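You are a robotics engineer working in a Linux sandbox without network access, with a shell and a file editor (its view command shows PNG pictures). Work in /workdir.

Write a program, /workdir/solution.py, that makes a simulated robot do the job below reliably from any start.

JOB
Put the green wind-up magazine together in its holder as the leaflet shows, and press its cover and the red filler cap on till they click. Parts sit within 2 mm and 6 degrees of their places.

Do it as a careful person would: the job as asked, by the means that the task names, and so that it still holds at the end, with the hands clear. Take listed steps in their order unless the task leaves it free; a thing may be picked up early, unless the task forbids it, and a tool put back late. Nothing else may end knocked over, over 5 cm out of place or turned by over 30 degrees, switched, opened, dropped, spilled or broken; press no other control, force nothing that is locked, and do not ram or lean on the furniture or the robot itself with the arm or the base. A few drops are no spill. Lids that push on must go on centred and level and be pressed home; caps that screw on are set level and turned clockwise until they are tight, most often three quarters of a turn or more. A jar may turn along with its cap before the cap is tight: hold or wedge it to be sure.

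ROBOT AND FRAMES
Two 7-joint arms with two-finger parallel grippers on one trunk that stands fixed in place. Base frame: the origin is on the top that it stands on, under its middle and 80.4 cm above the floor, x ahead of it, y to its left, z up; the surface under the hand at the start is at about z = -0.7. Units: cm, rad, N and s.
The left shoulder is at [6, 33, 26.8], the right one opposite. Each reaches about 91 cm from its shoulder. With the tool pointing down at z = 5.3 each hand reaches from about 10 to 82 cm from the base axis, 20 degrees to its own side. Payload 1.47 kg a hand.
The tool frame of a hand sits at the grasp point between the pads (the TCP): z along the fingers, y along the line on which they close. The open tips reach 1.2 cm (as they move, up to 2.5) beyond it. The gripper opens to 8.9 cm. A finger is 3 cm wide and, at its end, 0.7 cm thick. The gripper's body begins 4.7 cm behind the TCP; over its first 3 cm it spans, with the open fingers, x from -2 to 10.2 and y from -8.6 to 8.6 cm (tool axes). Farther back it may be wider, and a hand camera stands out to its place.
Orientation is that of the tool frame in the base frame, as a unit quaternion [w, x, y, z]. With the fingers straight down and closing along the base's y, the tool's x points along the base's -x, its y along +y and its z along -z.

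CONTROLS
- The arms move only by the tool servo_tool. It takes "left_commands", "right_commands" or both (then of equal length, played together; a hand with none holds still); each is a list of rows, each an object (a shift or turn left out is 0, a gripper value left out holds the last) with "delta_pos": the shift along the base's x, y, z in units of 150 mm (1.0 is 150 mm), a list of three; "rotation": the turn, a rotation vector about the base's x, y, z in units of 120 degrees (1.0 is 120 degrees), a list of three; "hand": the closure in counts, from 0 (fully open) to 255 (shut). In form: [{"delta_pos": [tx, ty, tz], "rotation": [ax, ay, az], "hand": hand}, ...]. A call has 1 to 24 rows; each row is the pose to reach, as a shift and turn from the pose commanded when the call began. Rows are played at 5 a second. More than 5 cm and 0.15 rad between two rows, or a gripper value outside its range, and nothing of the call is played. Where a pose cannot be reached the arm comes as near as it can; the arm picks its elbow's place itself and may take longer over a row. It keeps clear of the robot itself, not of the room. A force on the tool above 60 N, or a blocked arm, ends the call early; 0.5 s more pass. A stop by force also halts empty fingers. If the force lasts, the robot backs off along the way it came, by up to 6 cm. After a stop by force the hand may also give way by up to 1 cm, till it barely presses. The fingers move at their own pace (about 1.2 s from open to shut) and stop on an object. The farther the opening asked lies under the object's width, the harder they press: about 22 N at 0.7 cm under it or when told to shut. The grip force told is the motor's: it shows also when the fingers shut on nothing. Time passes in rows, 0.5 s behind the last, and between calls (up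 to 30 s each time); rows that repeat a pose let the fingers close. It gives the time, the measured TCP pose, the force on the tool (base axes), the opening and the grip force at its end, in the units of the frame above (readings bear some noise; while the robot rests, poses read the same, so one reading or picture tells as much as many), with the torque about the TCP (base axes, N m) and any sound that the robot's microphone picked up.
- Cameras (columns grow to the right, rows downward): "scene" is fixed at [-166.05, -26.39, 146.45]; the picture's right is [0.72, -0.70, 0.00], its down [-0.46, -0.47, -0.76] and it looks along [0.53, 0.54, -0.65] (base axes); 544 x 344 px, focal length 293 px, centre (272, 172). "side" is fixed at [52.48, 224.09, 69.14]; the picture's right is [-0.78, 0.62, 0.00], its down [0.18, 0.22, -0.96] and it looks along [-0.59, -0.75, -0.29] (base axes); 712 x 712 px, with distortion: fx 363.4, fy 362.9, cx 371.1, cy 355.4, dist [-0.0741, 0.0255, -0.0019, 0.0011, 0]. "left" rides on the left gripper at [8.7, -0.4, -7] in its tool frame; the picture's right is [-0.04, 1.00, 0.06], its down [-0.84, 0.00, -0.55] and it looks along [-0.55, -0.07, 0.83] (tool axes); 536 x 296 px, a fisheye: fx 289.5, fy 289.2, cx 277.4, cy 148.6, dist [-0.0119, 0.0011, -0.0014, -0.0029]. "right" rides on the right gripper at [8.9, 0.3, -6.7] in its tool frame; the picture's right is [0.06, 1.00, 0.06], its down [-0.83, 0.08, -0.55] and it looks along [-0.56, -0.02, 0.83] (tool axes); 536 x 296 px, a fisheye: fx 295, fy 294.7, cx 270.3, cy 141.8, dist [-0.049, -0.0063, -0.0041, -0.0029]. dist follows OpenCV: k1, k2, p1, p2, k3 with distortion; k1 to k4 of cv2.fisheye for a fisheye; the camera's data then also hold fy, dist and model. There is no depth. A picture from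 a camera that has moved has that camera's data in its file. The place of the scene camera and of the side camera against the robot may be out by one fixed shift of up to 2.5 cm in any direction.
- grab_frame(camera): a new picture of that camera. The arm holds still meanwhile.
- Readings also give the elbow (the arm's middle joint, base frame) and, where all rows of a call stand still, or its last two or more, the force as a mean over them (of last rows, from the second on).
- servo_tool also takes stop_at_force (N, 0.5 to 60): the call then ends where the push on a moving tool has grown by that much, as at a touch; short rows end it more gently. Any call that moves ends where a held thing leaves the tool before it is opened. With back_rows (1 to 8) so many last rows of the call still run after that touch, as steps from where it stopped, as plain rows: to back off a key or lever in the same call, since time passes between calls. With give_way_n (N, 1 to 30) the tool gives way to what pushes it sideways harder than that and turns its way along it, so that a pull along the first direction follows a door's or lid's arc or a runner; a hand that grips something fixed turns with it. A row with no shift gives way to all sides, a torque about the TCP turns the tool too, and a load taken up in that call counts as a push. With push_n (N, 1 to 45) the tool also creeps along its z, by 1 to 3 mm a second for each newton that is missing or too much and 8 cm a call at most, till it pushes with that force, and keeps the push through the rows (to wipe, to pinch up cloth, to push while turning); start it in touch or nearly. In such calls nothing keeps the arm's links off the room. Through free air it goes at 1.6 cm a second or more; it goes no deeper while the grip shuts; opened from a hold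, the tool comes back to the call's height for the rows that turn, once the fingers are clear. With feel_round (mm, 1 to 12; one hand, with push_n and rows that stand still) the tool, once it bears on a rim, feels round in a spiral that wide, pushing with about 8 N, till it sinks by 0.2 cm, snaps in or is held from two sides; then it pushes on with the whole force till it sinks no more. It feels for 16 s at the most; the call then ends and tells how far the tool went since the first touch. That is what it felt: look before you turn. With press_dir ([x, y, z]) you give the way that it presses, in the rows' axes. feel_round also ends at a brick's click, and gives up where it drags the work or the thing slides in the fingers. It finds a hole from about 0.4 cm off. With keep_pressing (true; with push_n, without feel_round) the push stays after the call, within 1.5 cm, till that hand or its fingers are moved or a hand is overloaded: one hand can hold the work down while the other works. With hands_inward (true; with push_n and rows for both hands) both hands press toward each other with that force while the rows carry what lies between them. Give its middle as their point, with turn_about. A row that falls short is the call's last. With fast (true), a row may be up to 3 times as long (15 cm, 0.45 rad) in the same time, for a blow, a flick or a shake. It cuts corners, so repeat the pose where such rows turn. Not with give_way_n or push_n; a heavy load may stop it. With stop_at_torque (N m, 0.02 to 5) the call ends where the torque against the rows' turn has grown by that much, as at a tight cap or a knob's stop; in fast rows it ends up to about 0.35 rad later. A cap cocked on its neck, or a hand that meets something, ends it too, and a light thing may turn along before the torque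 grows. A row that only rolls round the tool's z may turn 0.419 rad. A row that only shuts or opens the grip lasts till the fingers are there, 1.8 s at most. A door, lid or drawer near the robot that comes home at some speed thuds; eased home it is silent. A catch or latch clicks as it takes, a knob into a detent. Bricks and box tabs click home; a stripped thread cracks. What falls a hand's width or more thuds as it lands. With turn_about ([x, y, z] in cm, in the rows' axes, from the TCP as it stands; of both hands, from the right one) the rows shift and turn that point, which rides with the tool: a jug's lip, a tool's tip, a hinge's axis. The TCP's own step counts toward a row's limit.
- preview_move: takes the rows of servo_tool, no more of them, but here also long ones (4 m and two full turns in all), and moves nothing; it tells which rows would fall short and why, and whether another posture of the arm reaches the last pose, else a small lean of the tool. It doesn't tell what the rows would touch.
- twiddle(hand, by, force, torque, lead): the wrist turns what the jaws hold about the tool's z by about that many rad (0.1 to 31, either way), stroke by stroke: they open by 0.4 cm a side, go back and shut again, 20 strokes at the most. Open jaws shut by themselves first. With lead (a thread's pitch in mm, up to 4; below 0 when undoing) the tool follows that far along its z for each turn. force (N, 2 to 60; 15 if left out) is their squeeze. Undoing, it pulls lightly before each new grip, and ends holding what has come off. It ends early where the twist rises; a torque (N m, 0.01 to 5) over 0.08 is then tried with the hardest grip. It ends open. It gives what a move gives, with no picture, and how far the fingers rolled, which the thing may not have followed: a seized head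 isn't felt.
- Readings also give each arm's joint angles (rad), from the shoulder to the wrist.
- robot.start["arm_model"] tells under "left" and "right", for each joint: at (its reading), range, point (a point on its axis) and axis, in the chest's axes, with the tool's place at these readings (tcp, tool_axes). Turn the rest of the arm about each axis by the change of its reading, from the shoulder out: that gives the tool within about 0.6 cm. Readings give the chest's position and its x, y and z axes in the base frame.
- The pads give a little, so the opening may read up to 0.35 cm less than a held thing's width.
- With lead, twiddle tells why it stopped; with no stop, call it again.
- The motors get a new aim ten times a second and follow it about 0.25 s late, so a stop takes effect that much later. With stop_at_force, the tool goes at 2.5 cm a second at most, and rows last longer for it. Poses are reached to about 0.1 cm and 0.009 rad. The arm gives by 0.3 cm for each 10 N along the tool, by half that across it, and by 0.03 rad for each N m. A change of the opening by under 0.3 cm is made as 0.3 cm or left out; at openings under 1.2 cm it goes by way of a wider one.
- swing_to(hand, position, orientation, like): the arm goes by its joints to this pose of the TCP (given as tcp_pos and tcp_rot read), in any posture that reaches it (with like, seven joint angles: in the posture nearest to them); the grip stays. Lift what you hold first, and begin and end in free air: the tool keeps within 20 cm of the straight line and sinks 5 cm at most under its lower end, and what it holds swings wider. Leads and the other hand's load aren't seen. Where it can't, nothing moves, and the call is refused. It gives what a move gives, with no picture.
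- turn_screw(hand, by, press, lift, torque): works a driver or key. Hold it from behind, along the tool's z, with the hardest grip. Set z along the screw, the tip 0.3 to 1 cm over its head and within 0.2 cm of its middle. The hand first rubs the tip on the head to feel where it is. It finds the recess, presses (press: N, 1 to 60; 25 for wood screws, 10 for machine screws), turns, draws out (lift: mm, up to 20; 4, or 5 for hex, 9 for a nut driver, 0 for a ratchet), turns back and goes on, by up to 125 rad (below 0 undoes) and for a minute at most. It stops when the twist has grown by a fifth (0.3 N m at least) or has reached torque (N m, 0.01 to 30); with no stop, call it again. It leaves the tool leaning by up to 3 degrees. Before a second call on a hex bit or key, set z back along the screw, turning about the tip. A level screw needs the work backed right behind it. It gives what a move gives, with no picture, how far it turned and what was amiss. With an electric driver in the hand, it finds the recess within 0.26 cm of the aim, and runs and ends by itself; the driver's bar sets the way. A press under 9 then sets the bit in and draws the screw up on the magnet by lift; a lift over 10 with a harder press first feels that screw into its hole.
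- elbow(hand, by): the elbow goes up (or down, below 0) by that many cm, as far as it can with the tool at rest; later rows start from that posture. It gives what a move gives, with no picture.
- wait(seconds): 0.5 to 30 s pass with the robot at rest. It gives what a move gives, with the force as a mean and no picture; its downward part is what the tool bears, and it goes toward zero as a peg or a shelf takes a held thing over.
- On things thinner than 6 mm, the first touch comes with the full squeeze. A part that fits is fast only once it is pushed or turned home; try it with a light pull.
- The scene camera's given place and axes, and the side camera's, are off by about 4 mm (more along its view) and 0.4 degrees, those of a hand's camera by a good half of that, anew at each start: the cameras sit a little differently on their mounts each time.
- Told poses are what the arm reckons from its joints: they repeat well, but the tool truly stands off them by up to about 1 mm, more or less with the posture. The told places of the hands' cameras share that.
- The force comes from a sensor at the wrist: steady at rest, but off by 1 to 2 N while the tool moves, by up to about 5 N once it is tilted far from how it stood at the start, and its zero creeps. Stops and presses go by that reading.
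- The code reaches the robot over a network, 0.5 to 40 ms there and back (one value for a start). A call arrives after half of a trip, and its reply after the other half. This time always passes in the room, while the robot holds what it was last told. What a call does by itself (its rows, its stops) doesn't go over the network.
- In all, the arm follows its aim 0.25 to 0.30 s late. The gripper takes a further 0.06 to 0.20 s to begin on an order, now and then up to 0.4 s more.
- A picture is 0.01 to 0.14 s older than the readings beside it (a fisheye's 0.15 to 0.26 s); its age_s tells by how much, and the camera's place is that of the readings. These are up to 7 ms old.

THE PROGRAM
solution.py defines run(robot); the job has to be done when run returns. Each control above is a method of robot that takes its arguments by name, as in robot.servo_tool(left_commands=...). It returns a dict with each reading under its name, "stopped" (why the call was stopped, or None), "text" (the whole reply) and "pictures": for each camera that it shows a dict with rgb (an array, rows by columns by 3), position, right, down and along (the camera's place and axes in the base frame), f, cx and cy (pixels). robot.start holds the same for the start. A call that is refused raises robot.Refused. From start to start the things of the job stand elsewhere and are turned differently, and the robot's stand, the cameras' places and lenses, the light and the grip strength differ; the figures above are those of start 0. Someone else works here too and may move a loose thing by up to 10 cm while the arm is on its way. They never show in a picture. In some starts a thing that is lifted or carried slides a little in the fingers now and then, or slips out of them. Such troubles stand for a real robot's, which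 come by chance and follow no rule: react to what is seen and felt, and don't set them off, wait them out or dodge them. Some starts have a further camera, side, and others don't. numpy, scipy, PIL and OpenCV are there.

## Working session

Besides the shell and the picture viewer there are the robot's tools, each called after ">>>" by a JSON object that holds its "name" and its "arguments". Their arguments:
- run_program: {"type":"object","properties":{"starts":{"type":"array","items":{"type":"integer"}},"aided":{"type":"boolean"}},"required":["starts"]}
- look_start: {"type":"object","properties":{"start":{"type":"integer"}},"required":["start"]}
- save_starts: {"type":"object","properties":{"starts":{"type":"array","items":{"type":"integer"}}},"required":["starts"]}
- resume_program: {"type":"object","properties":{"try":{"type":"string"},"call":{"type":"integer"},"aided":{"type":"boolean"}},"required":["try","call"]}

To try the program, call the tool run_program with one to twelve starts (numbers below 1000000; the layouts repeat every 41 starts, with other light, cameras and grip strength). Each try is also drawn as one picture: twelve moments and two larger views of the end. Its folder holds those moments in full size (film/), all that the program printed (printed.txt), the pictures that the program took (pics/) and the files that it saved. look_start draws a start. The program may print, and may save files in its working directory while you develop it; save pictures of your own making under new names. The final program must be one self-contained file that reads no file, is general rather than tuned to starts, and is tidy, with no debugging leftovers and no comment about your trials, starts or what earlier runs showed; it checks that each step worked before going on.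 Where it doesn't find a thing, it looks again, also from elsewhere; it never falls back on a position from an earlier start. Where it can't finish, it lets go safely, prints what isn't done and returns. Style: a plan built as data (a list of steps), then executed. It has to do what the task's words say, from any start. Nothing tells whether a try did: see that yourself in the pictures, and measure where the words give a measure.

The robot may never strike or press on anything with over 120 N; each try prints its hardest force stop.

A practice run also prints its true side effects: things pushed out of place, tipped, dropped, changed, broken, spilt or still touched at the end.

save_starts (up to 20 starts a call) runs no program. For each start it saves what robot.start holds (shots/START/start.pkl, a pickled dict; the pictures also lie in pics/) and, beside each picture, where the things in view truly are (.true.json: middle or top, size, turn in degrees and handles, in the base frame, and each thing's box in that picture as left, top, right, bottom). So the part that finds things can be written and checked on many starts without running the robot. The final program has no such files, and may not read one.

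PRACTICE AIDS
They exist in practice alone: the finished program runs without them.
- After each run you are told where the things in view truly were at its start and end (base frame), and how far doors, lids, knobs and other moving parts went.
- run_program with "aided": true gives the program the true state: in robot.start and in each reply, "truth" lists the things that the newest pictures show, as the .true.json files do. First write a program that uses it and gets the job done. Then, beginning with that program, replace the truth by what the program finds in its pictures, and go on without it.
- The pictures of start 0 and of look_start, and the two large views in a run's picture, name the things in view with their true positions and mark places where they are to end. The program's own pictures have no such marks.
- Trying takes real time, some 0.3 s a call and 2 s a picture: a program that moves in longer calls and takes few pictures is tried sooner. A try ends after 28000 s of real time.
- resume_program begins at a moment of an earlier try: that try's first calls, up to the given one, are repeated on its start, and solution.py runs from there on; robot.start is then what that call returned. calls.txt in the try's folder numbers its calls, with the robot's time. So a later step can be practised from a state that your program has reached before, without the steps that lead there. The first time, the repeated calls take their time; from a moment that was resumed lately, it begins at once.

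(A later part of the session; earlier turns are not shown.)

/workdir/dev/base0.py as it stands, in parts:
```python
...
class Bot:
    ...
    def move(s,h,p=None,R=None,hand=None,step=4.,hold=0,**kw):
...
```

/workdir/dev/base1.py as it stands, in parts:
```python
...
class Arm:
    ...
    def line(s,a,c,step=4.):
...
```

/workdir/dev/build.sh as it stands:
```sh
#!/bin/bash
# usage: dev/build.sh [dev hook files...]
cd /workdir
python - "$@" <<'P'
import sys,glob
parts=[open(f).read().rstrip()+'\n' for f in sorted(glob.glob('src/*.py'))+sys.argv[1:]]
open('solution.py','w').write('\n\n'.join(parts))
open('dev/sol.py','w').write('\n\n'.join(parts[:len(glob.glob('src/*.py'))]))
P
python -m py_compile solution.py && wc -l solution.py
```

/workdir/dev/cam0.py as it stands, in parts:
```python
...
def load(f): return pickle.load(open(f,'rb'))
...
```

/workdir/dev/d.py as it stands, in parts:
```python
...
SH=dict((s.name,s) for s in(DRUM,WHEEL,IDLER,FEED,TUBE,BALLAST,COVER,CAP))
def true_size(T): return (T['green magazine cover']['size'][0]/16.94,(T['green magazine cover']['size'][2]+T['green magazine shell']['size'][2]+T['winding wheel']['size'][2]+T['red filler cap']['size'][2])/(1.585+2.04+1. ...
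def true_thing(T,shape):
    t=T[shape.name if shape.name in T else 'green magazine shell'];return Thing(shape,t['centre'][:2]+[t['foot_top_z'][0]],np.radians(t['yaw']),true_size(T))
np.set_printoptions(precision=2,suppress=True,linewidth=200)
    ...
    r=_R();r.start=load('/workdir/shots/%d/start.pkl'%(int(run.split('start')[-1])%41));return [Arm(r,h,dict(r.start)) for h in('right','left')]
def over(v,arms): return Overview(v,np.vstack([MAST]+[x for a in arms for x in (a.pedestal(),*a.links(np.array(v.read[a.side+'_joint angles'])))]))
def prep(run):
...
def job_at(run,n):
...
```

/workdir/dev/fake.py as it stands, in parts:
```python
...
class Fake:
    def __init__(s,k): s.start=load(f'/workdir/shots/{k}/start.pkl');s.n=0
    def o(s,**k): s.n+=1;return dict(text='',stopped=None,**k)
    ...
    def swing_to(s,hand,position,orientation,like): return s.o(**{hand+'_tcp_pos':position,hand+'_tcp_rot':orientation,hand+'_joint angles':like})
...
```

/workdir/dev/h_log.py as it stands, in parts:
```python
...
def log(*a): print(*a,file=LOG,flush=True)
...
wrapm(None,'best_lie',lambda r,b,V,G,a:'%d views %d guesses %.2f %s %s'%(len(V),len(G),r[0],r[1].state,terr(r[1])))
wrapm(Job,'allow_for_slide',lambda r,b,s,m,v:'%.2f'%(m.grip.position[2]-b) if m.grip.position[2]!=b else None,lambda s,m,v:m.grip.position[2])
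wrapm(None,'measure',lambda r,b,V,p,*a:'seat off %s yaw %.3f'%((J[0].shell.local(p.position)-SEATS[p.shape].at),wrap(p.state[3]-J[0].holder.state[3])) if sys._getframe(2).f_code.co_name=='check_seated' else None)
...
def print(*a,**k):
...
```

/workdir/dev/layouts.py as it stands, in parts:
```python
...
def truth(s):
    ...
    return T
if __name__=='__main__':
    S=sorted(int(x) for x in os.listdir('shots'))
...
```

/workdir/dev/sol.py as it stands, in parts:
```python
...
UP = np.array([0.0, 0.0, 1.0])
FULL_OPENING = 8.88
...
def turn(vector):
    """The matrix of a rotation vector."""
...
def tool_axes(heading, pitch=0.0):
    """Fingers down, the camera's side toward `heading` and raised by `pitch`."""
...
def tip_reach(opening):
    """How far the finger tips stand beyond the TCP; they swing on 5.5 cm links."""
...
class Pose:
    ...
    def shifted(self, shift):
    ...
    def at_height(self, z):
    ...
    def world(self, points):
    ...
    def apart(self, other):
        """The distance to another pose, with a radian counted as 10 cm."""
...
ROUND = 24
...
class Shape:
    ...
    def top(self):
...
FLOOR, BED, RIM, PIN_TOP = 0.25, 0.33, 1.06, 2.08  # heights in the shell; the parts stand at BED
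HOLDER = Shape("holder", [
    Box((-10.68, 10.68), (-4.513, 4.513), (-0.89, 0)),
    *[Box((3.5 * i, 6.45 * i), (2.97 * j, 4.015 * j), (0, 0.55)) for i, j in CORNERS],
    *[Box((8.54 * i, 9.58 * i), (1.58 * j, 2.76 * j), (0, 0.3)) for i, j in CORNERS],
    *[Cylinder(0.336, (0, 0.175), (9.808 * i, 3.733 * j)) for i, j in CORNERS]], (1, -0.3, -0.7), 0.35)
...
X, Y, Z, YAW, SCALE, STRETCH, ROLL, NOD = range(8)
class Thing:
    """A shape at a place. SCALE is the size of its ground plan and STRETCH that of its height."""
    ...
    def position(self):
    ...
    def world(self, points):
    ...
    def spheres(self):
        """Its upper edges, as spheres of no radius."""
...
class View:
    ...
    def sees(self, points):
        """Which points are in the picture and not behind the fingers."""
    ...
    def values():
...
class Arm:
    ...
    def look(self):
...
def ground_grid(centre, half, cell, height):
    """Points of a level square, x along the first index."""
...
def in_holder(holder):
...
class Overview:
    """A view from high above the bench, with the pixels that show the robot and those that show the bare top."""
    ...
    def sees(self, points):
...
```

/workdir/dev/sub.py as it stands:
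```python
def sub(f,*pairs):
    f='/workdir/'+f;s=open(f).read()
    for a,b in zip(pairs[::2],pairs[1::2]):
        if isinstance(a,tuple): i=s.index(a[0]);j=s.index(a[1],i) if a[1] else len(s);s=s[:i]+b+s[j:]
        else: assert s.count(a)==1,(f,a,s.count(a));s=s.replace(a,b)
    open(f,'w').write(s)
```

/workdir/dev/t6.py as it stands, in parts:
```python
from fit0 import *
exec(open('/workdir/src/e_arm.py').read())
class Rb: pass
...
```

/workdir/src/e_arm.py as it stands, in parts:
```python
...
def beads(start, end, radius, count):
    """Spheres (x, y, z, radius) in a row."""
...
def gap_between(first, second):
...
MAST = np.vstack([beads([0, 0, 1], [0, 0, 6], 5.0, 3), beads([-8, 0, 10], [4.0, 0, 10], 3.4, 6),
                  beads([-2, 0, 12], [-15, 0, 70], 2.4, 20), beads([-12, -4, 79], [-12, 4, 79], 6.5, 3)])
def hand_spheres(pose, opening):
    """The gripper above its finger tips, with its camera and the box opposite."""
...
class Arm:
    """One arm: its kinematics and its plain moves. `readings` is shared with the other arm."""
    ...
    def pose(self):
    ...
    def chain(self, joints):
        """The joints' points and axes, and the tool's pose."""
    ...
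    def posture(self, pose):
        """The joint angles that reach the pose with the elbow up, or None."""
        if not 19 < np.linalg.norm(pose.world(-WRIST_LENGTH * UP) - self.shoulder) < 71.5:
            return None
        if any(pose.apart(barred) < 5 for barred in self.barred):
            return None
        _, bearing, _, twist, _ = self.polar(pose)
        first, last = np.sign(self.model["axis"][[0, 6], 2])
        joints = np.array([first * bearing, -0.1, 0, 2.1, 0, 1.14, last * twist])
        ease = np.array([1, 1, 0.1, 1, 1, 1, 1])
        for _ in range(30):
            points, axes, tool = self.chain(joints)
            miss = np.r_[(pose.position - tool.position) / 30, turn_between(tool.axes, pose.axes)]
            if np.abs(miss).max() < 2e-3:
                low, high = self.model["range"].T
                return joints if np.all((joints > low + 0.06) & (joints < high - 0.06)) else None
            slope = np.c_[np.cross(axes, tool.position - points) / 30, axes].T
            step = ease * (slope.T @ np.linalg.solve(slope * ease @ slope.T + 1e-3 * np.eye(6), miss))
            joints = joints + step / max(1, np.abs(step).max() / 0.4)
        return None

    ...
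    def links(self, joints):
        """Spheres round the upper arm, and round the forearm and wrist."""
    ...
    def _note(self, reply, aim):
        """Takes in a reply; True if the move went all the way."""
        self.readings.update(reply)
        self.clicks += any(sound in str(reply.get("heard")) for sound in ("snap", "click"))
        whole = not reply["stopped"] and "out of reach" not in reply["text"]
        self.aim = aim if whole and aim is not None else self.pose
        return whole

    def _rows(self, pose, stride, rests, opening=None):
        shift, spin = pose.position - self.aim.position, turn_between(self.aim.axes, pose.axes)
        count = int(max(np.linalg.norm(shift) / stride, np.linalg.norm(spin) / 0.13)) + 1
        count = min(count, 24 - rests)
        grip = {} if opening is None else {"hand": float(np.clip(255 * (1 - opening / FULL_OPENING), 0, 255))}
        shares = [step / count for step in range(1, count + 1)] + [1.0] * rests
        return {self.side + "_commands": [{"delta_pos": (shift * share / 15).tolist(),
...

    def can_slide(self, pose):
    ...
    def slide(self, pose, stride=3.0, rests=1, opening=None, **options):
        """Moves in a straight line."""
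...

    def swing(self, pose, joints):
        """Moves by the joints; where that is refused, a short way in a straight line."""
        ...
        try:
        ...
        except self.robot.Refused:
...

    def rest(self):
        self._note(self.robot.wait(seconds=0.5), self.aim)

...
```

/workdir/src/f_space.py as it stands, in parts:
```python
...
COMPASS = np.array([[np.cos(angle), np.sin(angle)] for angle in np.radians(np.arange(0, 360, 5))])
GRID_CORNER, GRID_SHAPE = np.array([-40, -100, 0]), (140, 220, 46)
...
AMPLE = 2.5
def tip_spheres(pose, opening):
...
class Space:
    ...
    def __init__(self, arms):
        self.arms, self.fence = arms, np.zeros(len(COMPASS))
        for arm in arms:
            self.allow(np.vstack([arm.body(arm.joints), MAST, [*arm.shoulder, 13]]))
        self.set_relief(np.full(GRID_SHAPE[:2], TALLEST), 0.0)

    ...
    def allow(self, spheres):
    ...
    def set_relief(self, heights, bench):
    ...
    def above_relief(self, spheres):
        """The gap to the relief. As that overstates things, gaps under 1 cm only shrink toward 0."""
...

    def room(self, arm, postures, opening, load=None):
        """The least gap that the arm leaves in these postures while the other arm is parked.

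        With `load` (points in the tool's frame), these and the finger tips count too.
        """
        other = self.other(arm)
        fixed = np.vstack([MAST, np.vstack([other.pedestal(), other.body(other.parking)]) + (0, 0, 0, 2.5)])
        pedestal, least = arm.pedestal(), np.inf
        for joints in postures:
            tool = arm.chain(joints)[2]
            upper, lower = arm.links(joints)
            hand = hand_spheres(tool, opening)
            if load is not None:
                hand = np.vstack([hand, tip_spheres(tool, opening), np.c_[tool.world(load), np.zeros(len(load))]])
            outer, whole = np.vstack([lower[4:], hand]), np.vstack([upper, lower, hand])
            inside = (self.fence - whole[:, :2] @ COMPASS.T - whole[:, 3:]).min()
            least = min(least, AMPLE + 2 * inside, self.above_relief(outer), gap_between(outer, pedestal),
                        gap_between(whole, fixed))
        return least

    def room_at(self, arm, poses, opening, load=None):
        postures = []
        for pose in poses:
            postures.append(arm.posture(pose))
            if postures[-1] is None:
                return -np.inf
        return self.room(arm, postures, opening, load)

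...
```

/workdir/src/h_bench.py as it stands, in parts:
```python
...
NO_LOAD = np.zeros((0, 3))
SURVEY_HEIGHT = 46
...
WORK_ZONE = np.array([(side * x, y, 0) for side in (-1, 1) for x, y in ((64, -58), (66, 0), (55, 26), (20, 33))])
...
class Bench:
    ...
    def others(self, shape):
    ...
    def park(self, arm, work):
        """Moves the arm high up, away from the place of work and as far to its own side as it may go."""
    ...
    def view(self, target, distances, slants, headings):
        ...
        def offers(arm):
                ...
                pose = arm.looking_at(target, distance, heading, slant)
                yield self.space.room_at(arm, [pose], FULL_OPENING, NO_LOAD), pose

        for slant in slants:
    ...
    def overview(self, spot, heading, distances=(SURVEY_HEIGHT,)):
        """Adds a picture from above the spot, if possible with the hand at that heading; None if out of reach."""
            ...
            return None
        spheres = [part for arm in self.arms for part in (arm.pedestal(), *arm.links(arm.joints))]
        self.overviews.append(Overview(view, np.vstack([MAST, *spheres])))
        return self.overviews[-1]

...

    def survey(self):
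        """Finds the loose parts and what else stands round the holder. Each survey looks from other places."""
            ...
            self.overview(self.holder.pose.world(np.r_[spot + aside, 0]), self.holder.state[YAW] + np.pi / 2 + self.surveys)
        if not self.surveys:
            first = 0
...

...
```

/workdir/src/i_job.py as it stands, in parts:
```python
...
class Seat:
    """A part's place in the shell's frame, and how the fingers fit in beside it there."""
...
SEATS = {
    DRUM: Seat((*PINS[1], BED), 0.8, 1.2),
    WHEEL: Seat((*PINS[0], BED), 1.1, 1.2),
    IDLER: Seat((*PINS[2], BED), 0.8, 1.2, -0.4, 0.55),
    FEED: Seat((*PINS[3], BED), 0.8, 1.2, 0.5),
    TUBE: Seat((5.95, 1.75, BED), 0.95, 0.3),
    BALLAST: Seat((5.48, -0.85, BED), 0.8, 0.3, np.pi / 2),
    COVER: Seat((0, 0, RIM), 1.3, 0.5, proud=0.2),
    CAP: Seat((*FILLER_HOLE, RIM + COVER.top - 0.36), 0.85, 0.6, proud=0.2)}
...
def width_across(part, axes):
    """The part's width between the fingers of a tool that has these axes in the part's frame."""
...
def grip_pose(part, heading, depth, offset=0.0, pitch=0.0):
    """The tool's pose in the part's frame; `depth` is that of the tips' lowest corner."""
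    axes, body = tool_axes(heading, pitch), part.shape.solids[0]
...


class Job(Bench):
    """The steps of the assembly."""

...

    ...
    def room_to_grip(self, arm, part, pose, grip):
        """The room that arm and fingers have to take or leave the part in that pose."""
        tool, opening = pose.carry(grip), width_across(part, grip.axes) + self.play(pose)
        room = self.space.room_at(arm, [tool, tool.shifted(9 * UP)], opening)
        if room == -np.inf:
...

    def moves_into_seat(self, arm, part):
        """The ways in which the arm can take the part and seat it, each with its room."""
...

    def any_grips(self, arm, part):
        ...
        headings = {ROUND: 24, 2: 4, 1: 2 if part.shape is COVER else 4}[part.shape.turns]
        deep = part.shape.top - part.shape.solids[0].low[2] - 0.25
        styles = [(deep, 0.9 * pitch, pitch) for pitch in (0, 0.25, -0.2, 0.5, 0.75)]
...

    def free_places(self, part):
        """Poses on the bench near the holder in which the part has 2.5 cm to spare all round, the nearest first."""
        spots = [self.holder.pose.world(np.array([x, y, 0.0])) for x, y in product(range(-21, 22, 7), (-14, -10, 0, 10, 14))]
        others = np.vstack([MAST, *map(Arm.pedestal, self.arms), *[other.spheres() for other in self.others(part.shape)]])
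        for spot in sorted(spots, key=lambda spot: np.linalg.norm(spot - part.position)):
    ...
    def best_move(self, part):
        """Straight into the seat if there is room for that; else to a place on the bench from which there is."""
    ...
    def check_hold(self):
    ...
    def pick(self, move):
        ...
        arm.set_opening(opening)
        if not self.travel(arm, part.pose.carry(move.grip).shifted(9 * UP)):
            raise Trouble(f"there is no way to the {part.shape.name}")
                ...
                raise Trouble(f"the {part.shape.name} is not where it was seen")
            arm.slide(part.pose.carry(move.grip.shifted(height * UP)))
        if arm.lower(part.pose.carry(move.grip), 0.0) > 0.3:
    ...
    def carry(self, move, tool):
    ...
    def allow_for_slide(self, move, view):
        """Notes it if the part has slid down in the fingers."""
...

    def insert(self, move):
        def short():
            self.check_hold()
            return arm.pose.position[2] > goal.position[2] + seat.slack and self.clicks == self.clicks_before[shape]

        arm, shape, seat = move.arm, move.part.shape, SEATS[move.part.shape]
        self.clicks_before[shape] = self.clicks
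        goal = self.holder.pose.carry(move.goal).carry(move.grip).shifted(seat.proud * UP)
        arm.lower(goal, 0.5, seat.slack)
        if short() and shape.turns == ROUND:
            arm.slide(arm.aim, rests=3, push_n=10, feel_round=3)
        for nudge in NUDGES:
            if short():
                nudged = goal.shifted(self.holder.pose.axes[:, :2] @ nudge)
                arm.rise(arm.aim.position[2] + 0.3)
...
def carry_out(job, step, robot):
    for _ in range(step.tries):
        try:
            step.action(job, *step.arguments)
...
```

```bash
cd /workdir/dev && python - <<'E'
from sub import sub
sub('src/e_arm.py',
"pose.apart(barred) < 5 for","pose.apart(barred) < 2 for",
("        whole = not reply[\"stopped\"]","    def _rows"),
'''        fell_short = "out of reach" in reply["text"]
        if fell_short and aim:
            self.barred.append(aim)
        whole = not (reply["stopped"] or fell_short)
        self.aim = aim if whole and aim else self.pose
        return whole

''',
("    def swing(self","    def rest("),
'''    def swing(self, pose, joints, halvings=3):
        """Moves by the joints; short stretches on which that is refused are made in a straight line."""
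        orientation = np.roll(Rotation.from_matrix(pose.axes).as_quat(), 1)
        try:
            return self._note(self.robot.swing_to(hand=self.side, position=pose.position.tolist(),
                                                  orientation=orientation.tolist(), like=joints.tolist()), pose)
        except self.robot.Refused:
            if pose.apart(self.aim) < 14:
                arrived = self.can_slide(pose) and self.slide(pose, stop_at_force=10)
            else:
                middle = (self.joints + joints) / 2
                arrived = halvings > 0 and all(self.swing(*stop, halvings - 1)
                                               for stop in ((self.chain(middle)[2], middle), (pose, joints)))
        if not arrived:
            self.barred.append(pose)
        return arrived

''')
sub('src/f_space.py',
("    def room(self","    def room_at"),
'''    def room(self, arm, postures, opening, load=None):
        """About the least gap that the arm leaves in these postures while the other arm is parked.

        With `load` (points in the tool's frame), these and the finger tips must clear the relief too.
        """
        other, pedestal, least = self.other(arm), arm.pedestal(), np.inf
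        fixed = np.vstack([MAST, other.pedestal(), other.body(other.parking)])
        for joints in postures:
            tool = arm.chain(joints)[2]
            upper, lower = arm.links(joints)
            hand, tips = hand_spheres(tool, opening), tip_spheres(tool, opening)
            outer, whole = np.vstack([lower[4:], hand]), np.vstack([upper, lower, hand])
            if load is not None:
                tips = np.vstack([tips, np.c_[tool.world(load), np.zeros(len(load))]])
                outer = np.vstack([outer, tips])
            inside = (self.fence - whole[:, :2] @ COMPASS.T - whole[:, 3:]).min()
            # Less the margins that the robot keeps from itself.
            spare = min(gap_between(whole, fixed) - 2, gap_between(hand, pedestal) - 2,
                        gap_between(lower[4:], pedestal) + 0.5, gap_between(tips, self.posts) - 0.6)
            least = min(least, AMPLE + 2 * inside, self.above_relief(outer), 1.2 + min(spare, 2 * spare))
        return least

    def sight_gap(self, arm, pose, target):
        """By how much the camera's line of sight to the target passes the robot's posts."""
        return gap_between(beads(pose.world(arm.lens), target + UP, 0, 16), self.posts)

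''',
"        self.arms, self.fence = arms, np.zeros(len(COMPASS))\n","        self.arms, self.fence = arms, np.zeros(len(COMPASS))\n        self.posts = np.vstack([MAST, *map(Arm.pedestal, arms)])\n")
sub('src/h_bench.py',
"                yield self.space.room_at(arm, [pose], FULL_OPENING, NO_LOAD), pose\n",
"                if self.space.sight_gap(arm, pose, target) > 1.5:\n                    yield self.space.room_at(arm, [pose], FULL_OPENING, NO_LOAD), pose\n",
("        spheres = [part for arm in self.arms","        return self.overviews[-1]"),
'''        links = [spheres for arm in self.arms for spheres in arm.links(arm.joints)]
        self.overviews.append(Overview(view, np.vstack([self.space.posts, *links])))
''',
("    def survey(self)","        if not self.surveys:"),
'''    def unseen_spots(self, overviews):
        """Spots round the holder that none of the pictures shows, those amid the largest patch first."""
        grid = ground_grid((0, 0), 36, 2, 0).reshape(-1, 3)
        spots = self.holder.pose.at_height(self.level + 1).world(grid[(np.hypot(*grid.T[:2]) < 35) & (abs(grid[:, 1]) < 21)])
        spots = spots[~np.any([overview.sees(spots) for overview in overviews], axis=0)]
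        spots = [spot for spot in spots if gap_between(beads(spot, spot, 0, 1), self.space.posts) > 2]
        return sorted(spots, key=lambda spot: -np.sum(np.linalg.norm(spots - spot, axis=1) < 7))

    def survey(self):
        """Finds the loose parts and what else stands round the holder. Each survey looks from other places."""
        first, aside = len(self.overviews), COMPASS[19 * self.surveys % len(COMPASS)] * 7 * bool(self.surveys)
        heading = self.holder.state[YAW] + np.pi / 2 + self.surveys
        for spot in ((0, -12), (26, -8), (24, 13), (0, 13), (-26, 13), (-28, -8)):
            self.overview(self.holder.pose.world(np.r_[spot + aside, 0]), heading)
        for _ in range(4):
            any(self.overview(spot, heading, (SURVEY_HEIGHT, 36)) for spot in self.unseen_spots(self.overviews[first:])[2::5])
''')
sub('src/i_job.py',
("    \"\"\"The tool's pose in the part's frame; `depth`","class Job"),
'''    """The tool's pose in the part's frame, with the middle of the tips' edge `depth` under the part's top."""
    axes, body = tool_axes(heading, pitch), part.shape.solids[0]
    middle = (body.low + body.high)[:2] / 2 * part.state[SCALE] + offset * axes[:2, 0]
    tips = np.r_[middle, (part.shape.top - depth) * part.state[STRETCH]]
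    return Pose(tips - tip_reach(width_across(part, axes)) * axes[:, 2], axes)


def deep_grip(part, heading, off_centre, pitch):
    """The size of the patch held, and the grip, with the tips as deep as the bench and a round part's disc allow."""
    shape, edge = part.shape, np.linspace(-1.5, 1.5, 61)
    flat = 0.03 if shape.turns == ROUND else min(1.5, width_across(part, tool_axes(heading + np.pi / 2)) / 2)
    offset = off_centre * (1.1 + flat)
    along, rise = (offset + edge) * np.cos(pitch), edge * np.sin(pitch)
    ground = np.full(len(edge), 0.3)
    if shape.turns == ROUND:
        hub, disc = shape.solids[:2]
        ground[along ** 2 < 1.2 * (disc.radius ** 2 - hub.radius ** 2)] = disc.high[2] + 0.17
    depth = shape.top - (ground - rise).max()
    patch = min(depth - rise[abs(along) <= flat].min(), flat + along[-1], flat - along[0])
    return patch, grip_pose(part, heading, depth, offset, pitch)


def backed_off(tool, distance):
    return tool.shifted(-distance * tool.axes[:, 2])


''',
("        room = self.space.room_at(arm, [tool, tool.shifted(9","    def moves_into_seat"),
'''        room = self.space.room_at(arm, [tool, tool.shifted(4 * UP), backed_off(tool, 9)], opening)
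        near = [other.spheres() for other in self.others(part.shape)
                if room > -np.inf and np.linalg.norm(other.position - pose.position) < 25]
        if not near:
            return room
        gap = gap_between(np.vstack([tip_spheres(tool, opening), hand_spheres(tool, opening)]), np.vstack(near))
        return min(room, max(6 * gap, gap))

''',
("        deep = part.shape.top","    def free_places"),
'''        headings = 2 * np.pi * np.arange(headings) / headings
        for pitch, off_centre, heading in product((0, 0.25, -0.25, -0.5, 0.5, 0.75), (0, 0.5, -0.5, 1, -1), headings):
            patch, grip = deep_grip(part, heading, off_centre, pitch)
            if patch > 0.3:
                yield min(4 * patch, self.room_to_grip(arm, part, part.pose, grip)), grip
        for offset, heading in product((0, 0.55, -0.55), headings):
            grip = grip_pose(part, heading, SEATS[part.shape].depth, offset)
            yield self.room_to_grip(arm, part, part.pose, grip), grip

''',
"np.vstack([MAST, *map(Arm.pedestal, self.arms), *[other","np.vstack([self.space.posts, *[other",
"part.pose.carry(move.grip).shifted(9 * UP)):","part.pose.carry(backed_off(move.grip, 9))):",
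"part.pose.carry(move.grip.shifted(height * UP))","part.pose.carry(backed_off(move.grip, height))",
"COVER: Seat((0, 0, RIM), 1.3, 0.5,","COVER: Seat((0, 0, RIM), 1.3, 0.22,",
"    for _ in range(step.tries):\n","    for arm in job.arms:\n        arm.barred.clear()\n    for _ in range(step.tries):\n",
)
E
cd .. && dev/build.sh dev/h_log.py && cat > dev/t19.py <<'E'
"""dry run of best_move with truth over layouts"""
from d import *
from layouts import truth
class R0: pass
def true_job(s):
    T=truth(s)
    for k in (s+41,s+82):
        if os.path.exists(f'/workdir/shots/{k}'): T={**truth(k),**T}
    if 'green magazine shell' not in T: return None,T
    r=R0();r.start=load(f'/workdir/shots/{s}/start.pkl');j=Job(r);t=T['green magazine shell'];size=(t['size'][0]/16.94,1.)
    j.holder=Thing(HOLDER,t['centre'][:2]+[t['foot_top_z'][0]],np.radians(t['yaw']),size);j.shell=in_holder(j.holder)
    j.loose={SH[n]:Thing(SH[n],t['centre'][:2]+[j.level],np.radians(t['yaw']),size) for n,t in T.items() if n in SH}
    zone=WORK_ZONE*np.sign(j.holder.pose.axes[0,1]);j.space.allow(np.c_[j.holder.pose.world(zone),np.zeros(len(zone))])
    G=np.stack(np.meshgrid(*map(np.arange,GRID_SHAPE[:2]),[0],indexing='ij'),-1)[:,:,0]+GRID_CORNER;H=np.zeros(GRID_SHAPE[:2])
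    for n,t in T.items():
        if n in SH or 'shell' in n or 'centre' not in t or 'holder' in n: continue
        m=np.all(abs((G-t['centre'])@turn(np.radians(t['yaw'])*UP))[...,:2]<np.array(t['size'][:2])/2+1,-1);H[m]=np.maximum(H[m],min(30,t['foot_top_z'][1]+5))
    j.space.set_relief(H,j.level)
    def travel(arm,pose,*a,**k): arm.readings[arm.side+'_joint angles']=arm.posture(pose);arm.aim=pose;return True
    j.travel=travel
    for a in j.arms: j.park(a,j.holder.position)
    return j,T
if __name__=='__main__':
  for s in map(int,sys.argv[1:]):
    j,T=true_job(s)
    if not j: print(s,'no shell');continue
    out=[]
    for sh in SH.values():
        if sh in j.loose:
            t=time.time();p=j.loose[sh]
            try:
                m=j.best_move(p);j.working=m.arm;rm=j.room_to_grip(m.arm,m.part,m.part.pose,m.grip);tip=m.grip.world(2.5*UP)
                if not m.into_seat or rm<1.2: out.append('%s %s %s r%.1f p%.2f off%.1f z%.1f (%.0fs)'%(sh.name.replace(' gear','').split()[-1],m.arm.side[0],'direct' if m.into_seat else 'relay',rm,m.grip.axes[2,0],np.hypot(*tip[:2]),tip[2],time.time()-t))
            except Trouble as e: out.append('FAIL '+sh.name)
            del j.loose[sh]
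        j.fitted[sh]=Thing(sh,j.shell.world(np.array(SEATS[sh].at)),j.holder.state[YAW],j.holder.size)
    if out: print(s,' | '.join(out),flush=True)
E
cd dev && (python t19.py $(seq 0 2 40) > /tmp/a.txt & python t19.py $(seq 1 2 39) > /tmp/b.txt; wait; sort -n /tmp/a.txt /tmp/b.txt)
```

```text
1659 solution.py
0 wheel r relay r2.5 p0.68 off0.4 z1.8 (6s) | feed r relay r2.5 p0.25 off0.0 z1.0 (11s)
1 drum r relay r3.3 p-0.48 off0.5 z1.4 (8s) | feed l relay r3.0 p-0.48 off0.0 z1.2 (7s)
2 drum r relay r2.6 p-0.48 off0.5 z1.4 (12s) | idler r relay r2.9 p-0.48 off0.0 z1.2 (4s)
3 drum r relay r2.5 p-0.25 off0.0 z1.0 (4s) | feed r relay r3.0 p-0.48 off0.0 z1.2 (1s) | tube r relay r2.6 p-0.25 off0.4 z0.4 (1s) | weight r direct r1.2 p0.00 off0.0 z1.0 (0s)
4 drum r relay r2.7 p-0.25 off0.5 z0.8 (4s) | cap r direct r0.9 p0.00 off0.0 z0.7 (1s)
6 feed r relay r2.6 p-0.25 off0.5 z0.8 (4s) | weight l relay r2.8 p0.48 off0.9 z0.9 (1s) | cap r relay r1.6 p-0.48 off0.0 z1.2 (13s)
7 no shell
8 tube r relay r2.6 p-0.48 off0.7 z0.8 (1s) | weight r relay r2.9 p-0.25 off1.0 z0.6 (1s)
9 cap r relay r2.1 p-0.25 off0.5 z0.8 (15s)
10 tube l relay r2.7 p-0.48 off0.4 z1.0 (1s)
11 drum r relay r2.9 p0.68 off0.4 z1.7 (10s) | idler l relay r2.9 p-0.48 off0.0 z1.2 (3s) | feed l relay r2.6 p-0.48 off0.0 z1.2 (13s) | weight l relay r2.8 p0.25 off0.0 z0.7 (1s) | cover l relay r0.8 p-0.48 off2.4 z0.8 (1s)
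12 idler l relay r3.0 p0.25 off0.0 z0.9 (1s) | tube l relay r2.7 p0.25 off0.3 z0.7 (1s)
13 wheel r relay r3.1 p-0.48 off0.5 z1.5 (3s) | tube l relay r2.6 p-0.25 off0.3 z0.4 (0s)
14 drum r relay r2.6 p-0.25 off0.5 z0.8 (6s) | tube r relay r2.5 p-0.25 off1.6 z0.7 (1s)
15 idler r relay r2.9 p-0.48 off0.0 z1.2 (13s) | tube r relay r1.7 p-0.25 off1.6 z0.7 (3s) | weight r direct r1.0 p0.00 off0.0 z1.0 (0s) | cover r relay r2.9 p-0.48 off0.9 z0.6 (0s)
16 drum r direct r1.2 p0.00 off0.0 z1.0 (1s)
17 wheel r relay r2.6 p-0.25 off0.0 z1.1 (4s) | idler r relay r2.8 p-0.25 off0.0 z0.9 (4s) | tube l relay r2.7 p-0.25 off0.3 z0.4 (1s) | cover l direct r1.0 p0.00 off0.0 z-0.1 (0s) | cap l relay r2.7 p0.25 off0.0 z1.0 (1s)
18 tube r relay r2.2 p0.68 off1.3 z1.3 (2s)
19 drum r relay r2.0 p-0.48 off0.5 z1.0 (15s) | cap l relay r2.5 p0.25 off0.5 z0.8 (1s)
20 drum l relay r3.3 p-0.48 off0.5 z1.4 (4s) | idler l relay r2.7 p-0.48 off0.0 z1.2 (2s)
21 feed r relay r2.8 p-0.48 off0.0 z1.2 (5s)
22 wheel r relay r1.8 p-0.48 off0.0 z1.5 (10s)
23 idler r relay r2.9 p-0.48 off0.0 z1.2 (9s) | weight l relay r2.9 p-0.25 off1.1 z0.6 (0s)
24 wheel r relay r3.1 p-0.48 off0.5 z1.5 (5s) | feed r relay r2.5 p-0.25 off0.5 z0.8 (17s) | weight r relay r2.6 p-0.48 off0.9 z1.0 (1s) | cap r relay r2.5 p-0.48 off0.0 z1.2 (24s)
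25 tube r relay r2.8 p-0.25 off0.3 z0.7 (1s) | weight r relay r2.8 p-0.25 off0.0 z0.7 (1s)
26 drum r relay r2.8 p-0.25 off0.0 z0.9 (3s) | feed l direct r0.9 p0.00 off0.0 z1.1 (0s) | cover l relay r2.2 p0.25 off1.1 z0.2 (1s)
27 no shell
28 drum r relay r3.0 p0.68 off0.4 z1.7 (5s) | idler r relay r2.9 p-0.48 off0.0 z1.2 (8s) | weight r relay r2.6 p-0.48 off1.1 z1.0 (1s) | cover r direct r0.3 p0.00 off0.0 z-0.0 (1s)
29 no shell
30 idler r relay r2.9 p-0.48 off0.0 z1.2 (8s) | tube r relay r2.7 p-0.48 off0.3 z1.0 (2s) | weight r relay r2.6 p0.68 off0.1 z1.3 (0s) | cover r relay r3.0 p-0.48 off0.2 z0.7 (0s)
31 no shell
32 wheel r relay r1.9 p-0.48 off0.5 z1.5 (8s) | cover r relay r1.7 p0.68 off0.7 z1.0 (1s) | cap r relay r2.9 p-0.25 off0.0 z1.0 (4s)
33 weight l relay r1.9 p-0.48 off1.1 z1.0 (1s) | cover l direct r0.4 p0.00 off0.0 z-0.1 (1s) | cap l relay r2.4 p-0.25 off0.5 z0.8 (20s)
34 drum r relay r2.5 p0.25 off0.0 z1.0 (2s) | idler l relay r2.9 p-0.48 off0.0 z1.2 (3s) | feed l relay r2.5 p-0.48 off0.0 z1.2 (3s) | tube l relay r2.7 p0.68 off0.4 z1.1 (1s) | cap l relay r2.7 p-0.25 off0.5 z0.8 (8s)
35 no shell
36 drum r relay r2.7 p-0.48 off0.5 z1.4 (3s)
37 drum r relay r2.9 p0.25 off0.0 z1.0 (2s) | feed r relay r0.6 p-0.48 off1.0 z1.0 (16s) | weight r relay r2.9 p-0.48 off0.0 z0.9 (1s)
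38 wheel r direct r1.0 p0.00 off0.0 z0.8 (1s) | idler r relay r2.7 p-0.25 off0.5 z0.8 (9s) | cover r relay r1.3 p0.25 off2.4 z0.2 (1s)
39 cover l relay r1.4 p0.68 off0.7 z1.0 (1s)
40 cover l relay r2.9 p-0.48 off0.2 z0.6 (0s)
```

```bash
cd /workdir/dev && python - <<'E'
from sub import sub
sub('src/i_job.py',
("    def insert(self","        if short() and shape.turns"),
'''    def insert(self, move):
        def goal():
            return self.holder.pose.carry(move.goal).carry(move.grip).shifted(seat.proud * UP)

        def short():
            self.check_hold()
            return arm.pose.position[2] > goal().position[2] + seat.slack and self.clicks == self.clicks_before[shape]

        arm, shape, seat = move.arm, move.part.shape, SEATS[move.part.shape]
        self.clicks_before[shape] = self.clicks
        arm.lower(goal(), 0.5, seat.slack)
        if short():
            self.allow_for_slide(move, arm.look())
''',
"nudged = goal.shifted(","nudged = goal().shifted(")
E
cat > rep.py <<'E'
"""rep.py 016 : compact summary of the logs of a run"""
import sys,glob,re,collections
for f in sorted(glob.glob(f'/workdir/runs/{sys.argv[1]}_*/log.txt'),key=lambda f:int(f.split('start')[1].split('/')[0])%41):
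    L=open(f).read().splitlines();s=int(f.split('start')[1].split('/')[0]);out=[];step=''
    for l in L:
        if l.startswith('====='): step=l.replace(' gear','').split()[-2][:6]
        if l.startswith('PRINT'): out.append(re.sub(r'\b(the|green magazine|orange feed|red filler|spring|winding|weight|gear) ?','',l.split(': ',1)[-1] if 'Trying' in l else l[6:60]))
        if 'left the tool' in l: out.append('SLIP')
        if l.startswith('allow_for'): out.append('slide'+l.split()[1])
        if l.startswith('lower insert') and float(l.split()[2])>.2: out.append('%s+%s'%(step,l.split()[2]))
        if l.startswith('RESULT true'):
            e=[float(x) for x in l.split()[2].split(',')]
            if (e[0]**2+e[1]**2)**.5>.17 or 'TILT' in l: out.append(step+l[11:])
        if 'Traceback' in l: out.append('CRASH '+L[-2])
    c=collections.Counter(out)
    print(f'{s}(L{s%41})',L[-1][4:] if L[-1].startswith('END') else '?','relays',sum('seat=False' in l for l in L),'ref',sum('REFUSED' in l for l in L),'|',' '.join(k+('x%d'%n if n>1 else '') for k,n in c.items()))
E
cd .. && dev/build.sh dev/h_log.py && python dev/rep.py 013 && cd dev && python - <<'E'
from d import *
for run in('013_start33','013_start6','013_start0','013_start27'):
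    n=len(glob.glob(f'/workdir/runs/{run}/*_first.pkl'))+len(glob.glob(f'/workdir/runs/{run}/*_over.pkl'))
    j=job_at(run,n);t=time.time();U=j.unseen_spots(j.overviews);print(run,len(U),np.array(U[2::5])[...,:2].round().tolist(),time.time()-t)
E
```

```text
1663 solution.py
0(L0) calls 504 t 799.9 cpu 69 relays 2 ref 1 | re is no way to carry feed . SLIP tube is not in fingers. tube -0.23,-0.01,-0.06 yaw -0 The magazine is assembled.
4(L4) calls 439 t 693.1 cpu 63 relays 1 ref 0 | idler 0.09,0.15,-0.04 weight 0.06,-0.19,-0.06 yaw -0 The magazine is assembled.
6(L6) calls 603 t 1030.5 cpu 202 relays 4 ref 1 | feed is not where it was seen. fingers met something over feed . on+0.41 cover does not sit in its place. no hand has room to take cover. no hand has room to take cap.x10 Not done: set filler cap in; press filler cap 
7(L7) calls 275 t 620.8 cpu 240 relays 4 ref 4 | drum is not where it was seen. re is no way to carry drum.x3 no hand has room to take idler .x10 Not done: seat idler ; seat feed ; sea
27(L27) calls 553 t 960.1 cpu 145 relays 4 ref 0 | SLIP ballast is not in fingers. slide0.25 The magazine is assembled.
33(L33) calls 518 t 919.6 cpu 139 relays 1 ref 0 | tube is not where it was seen. no hand has room to take ballast .x4 ballast is not near where it was.x6 Not done: seat ballast ; lay cover on; p
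013_start33 0 [] 0.004790067672729492
013_start6 0 [] 0.004282236099243164
013_start0 0 [] 0.0040264129638671875
013_start27 0 [] 0.005003213882446289
```

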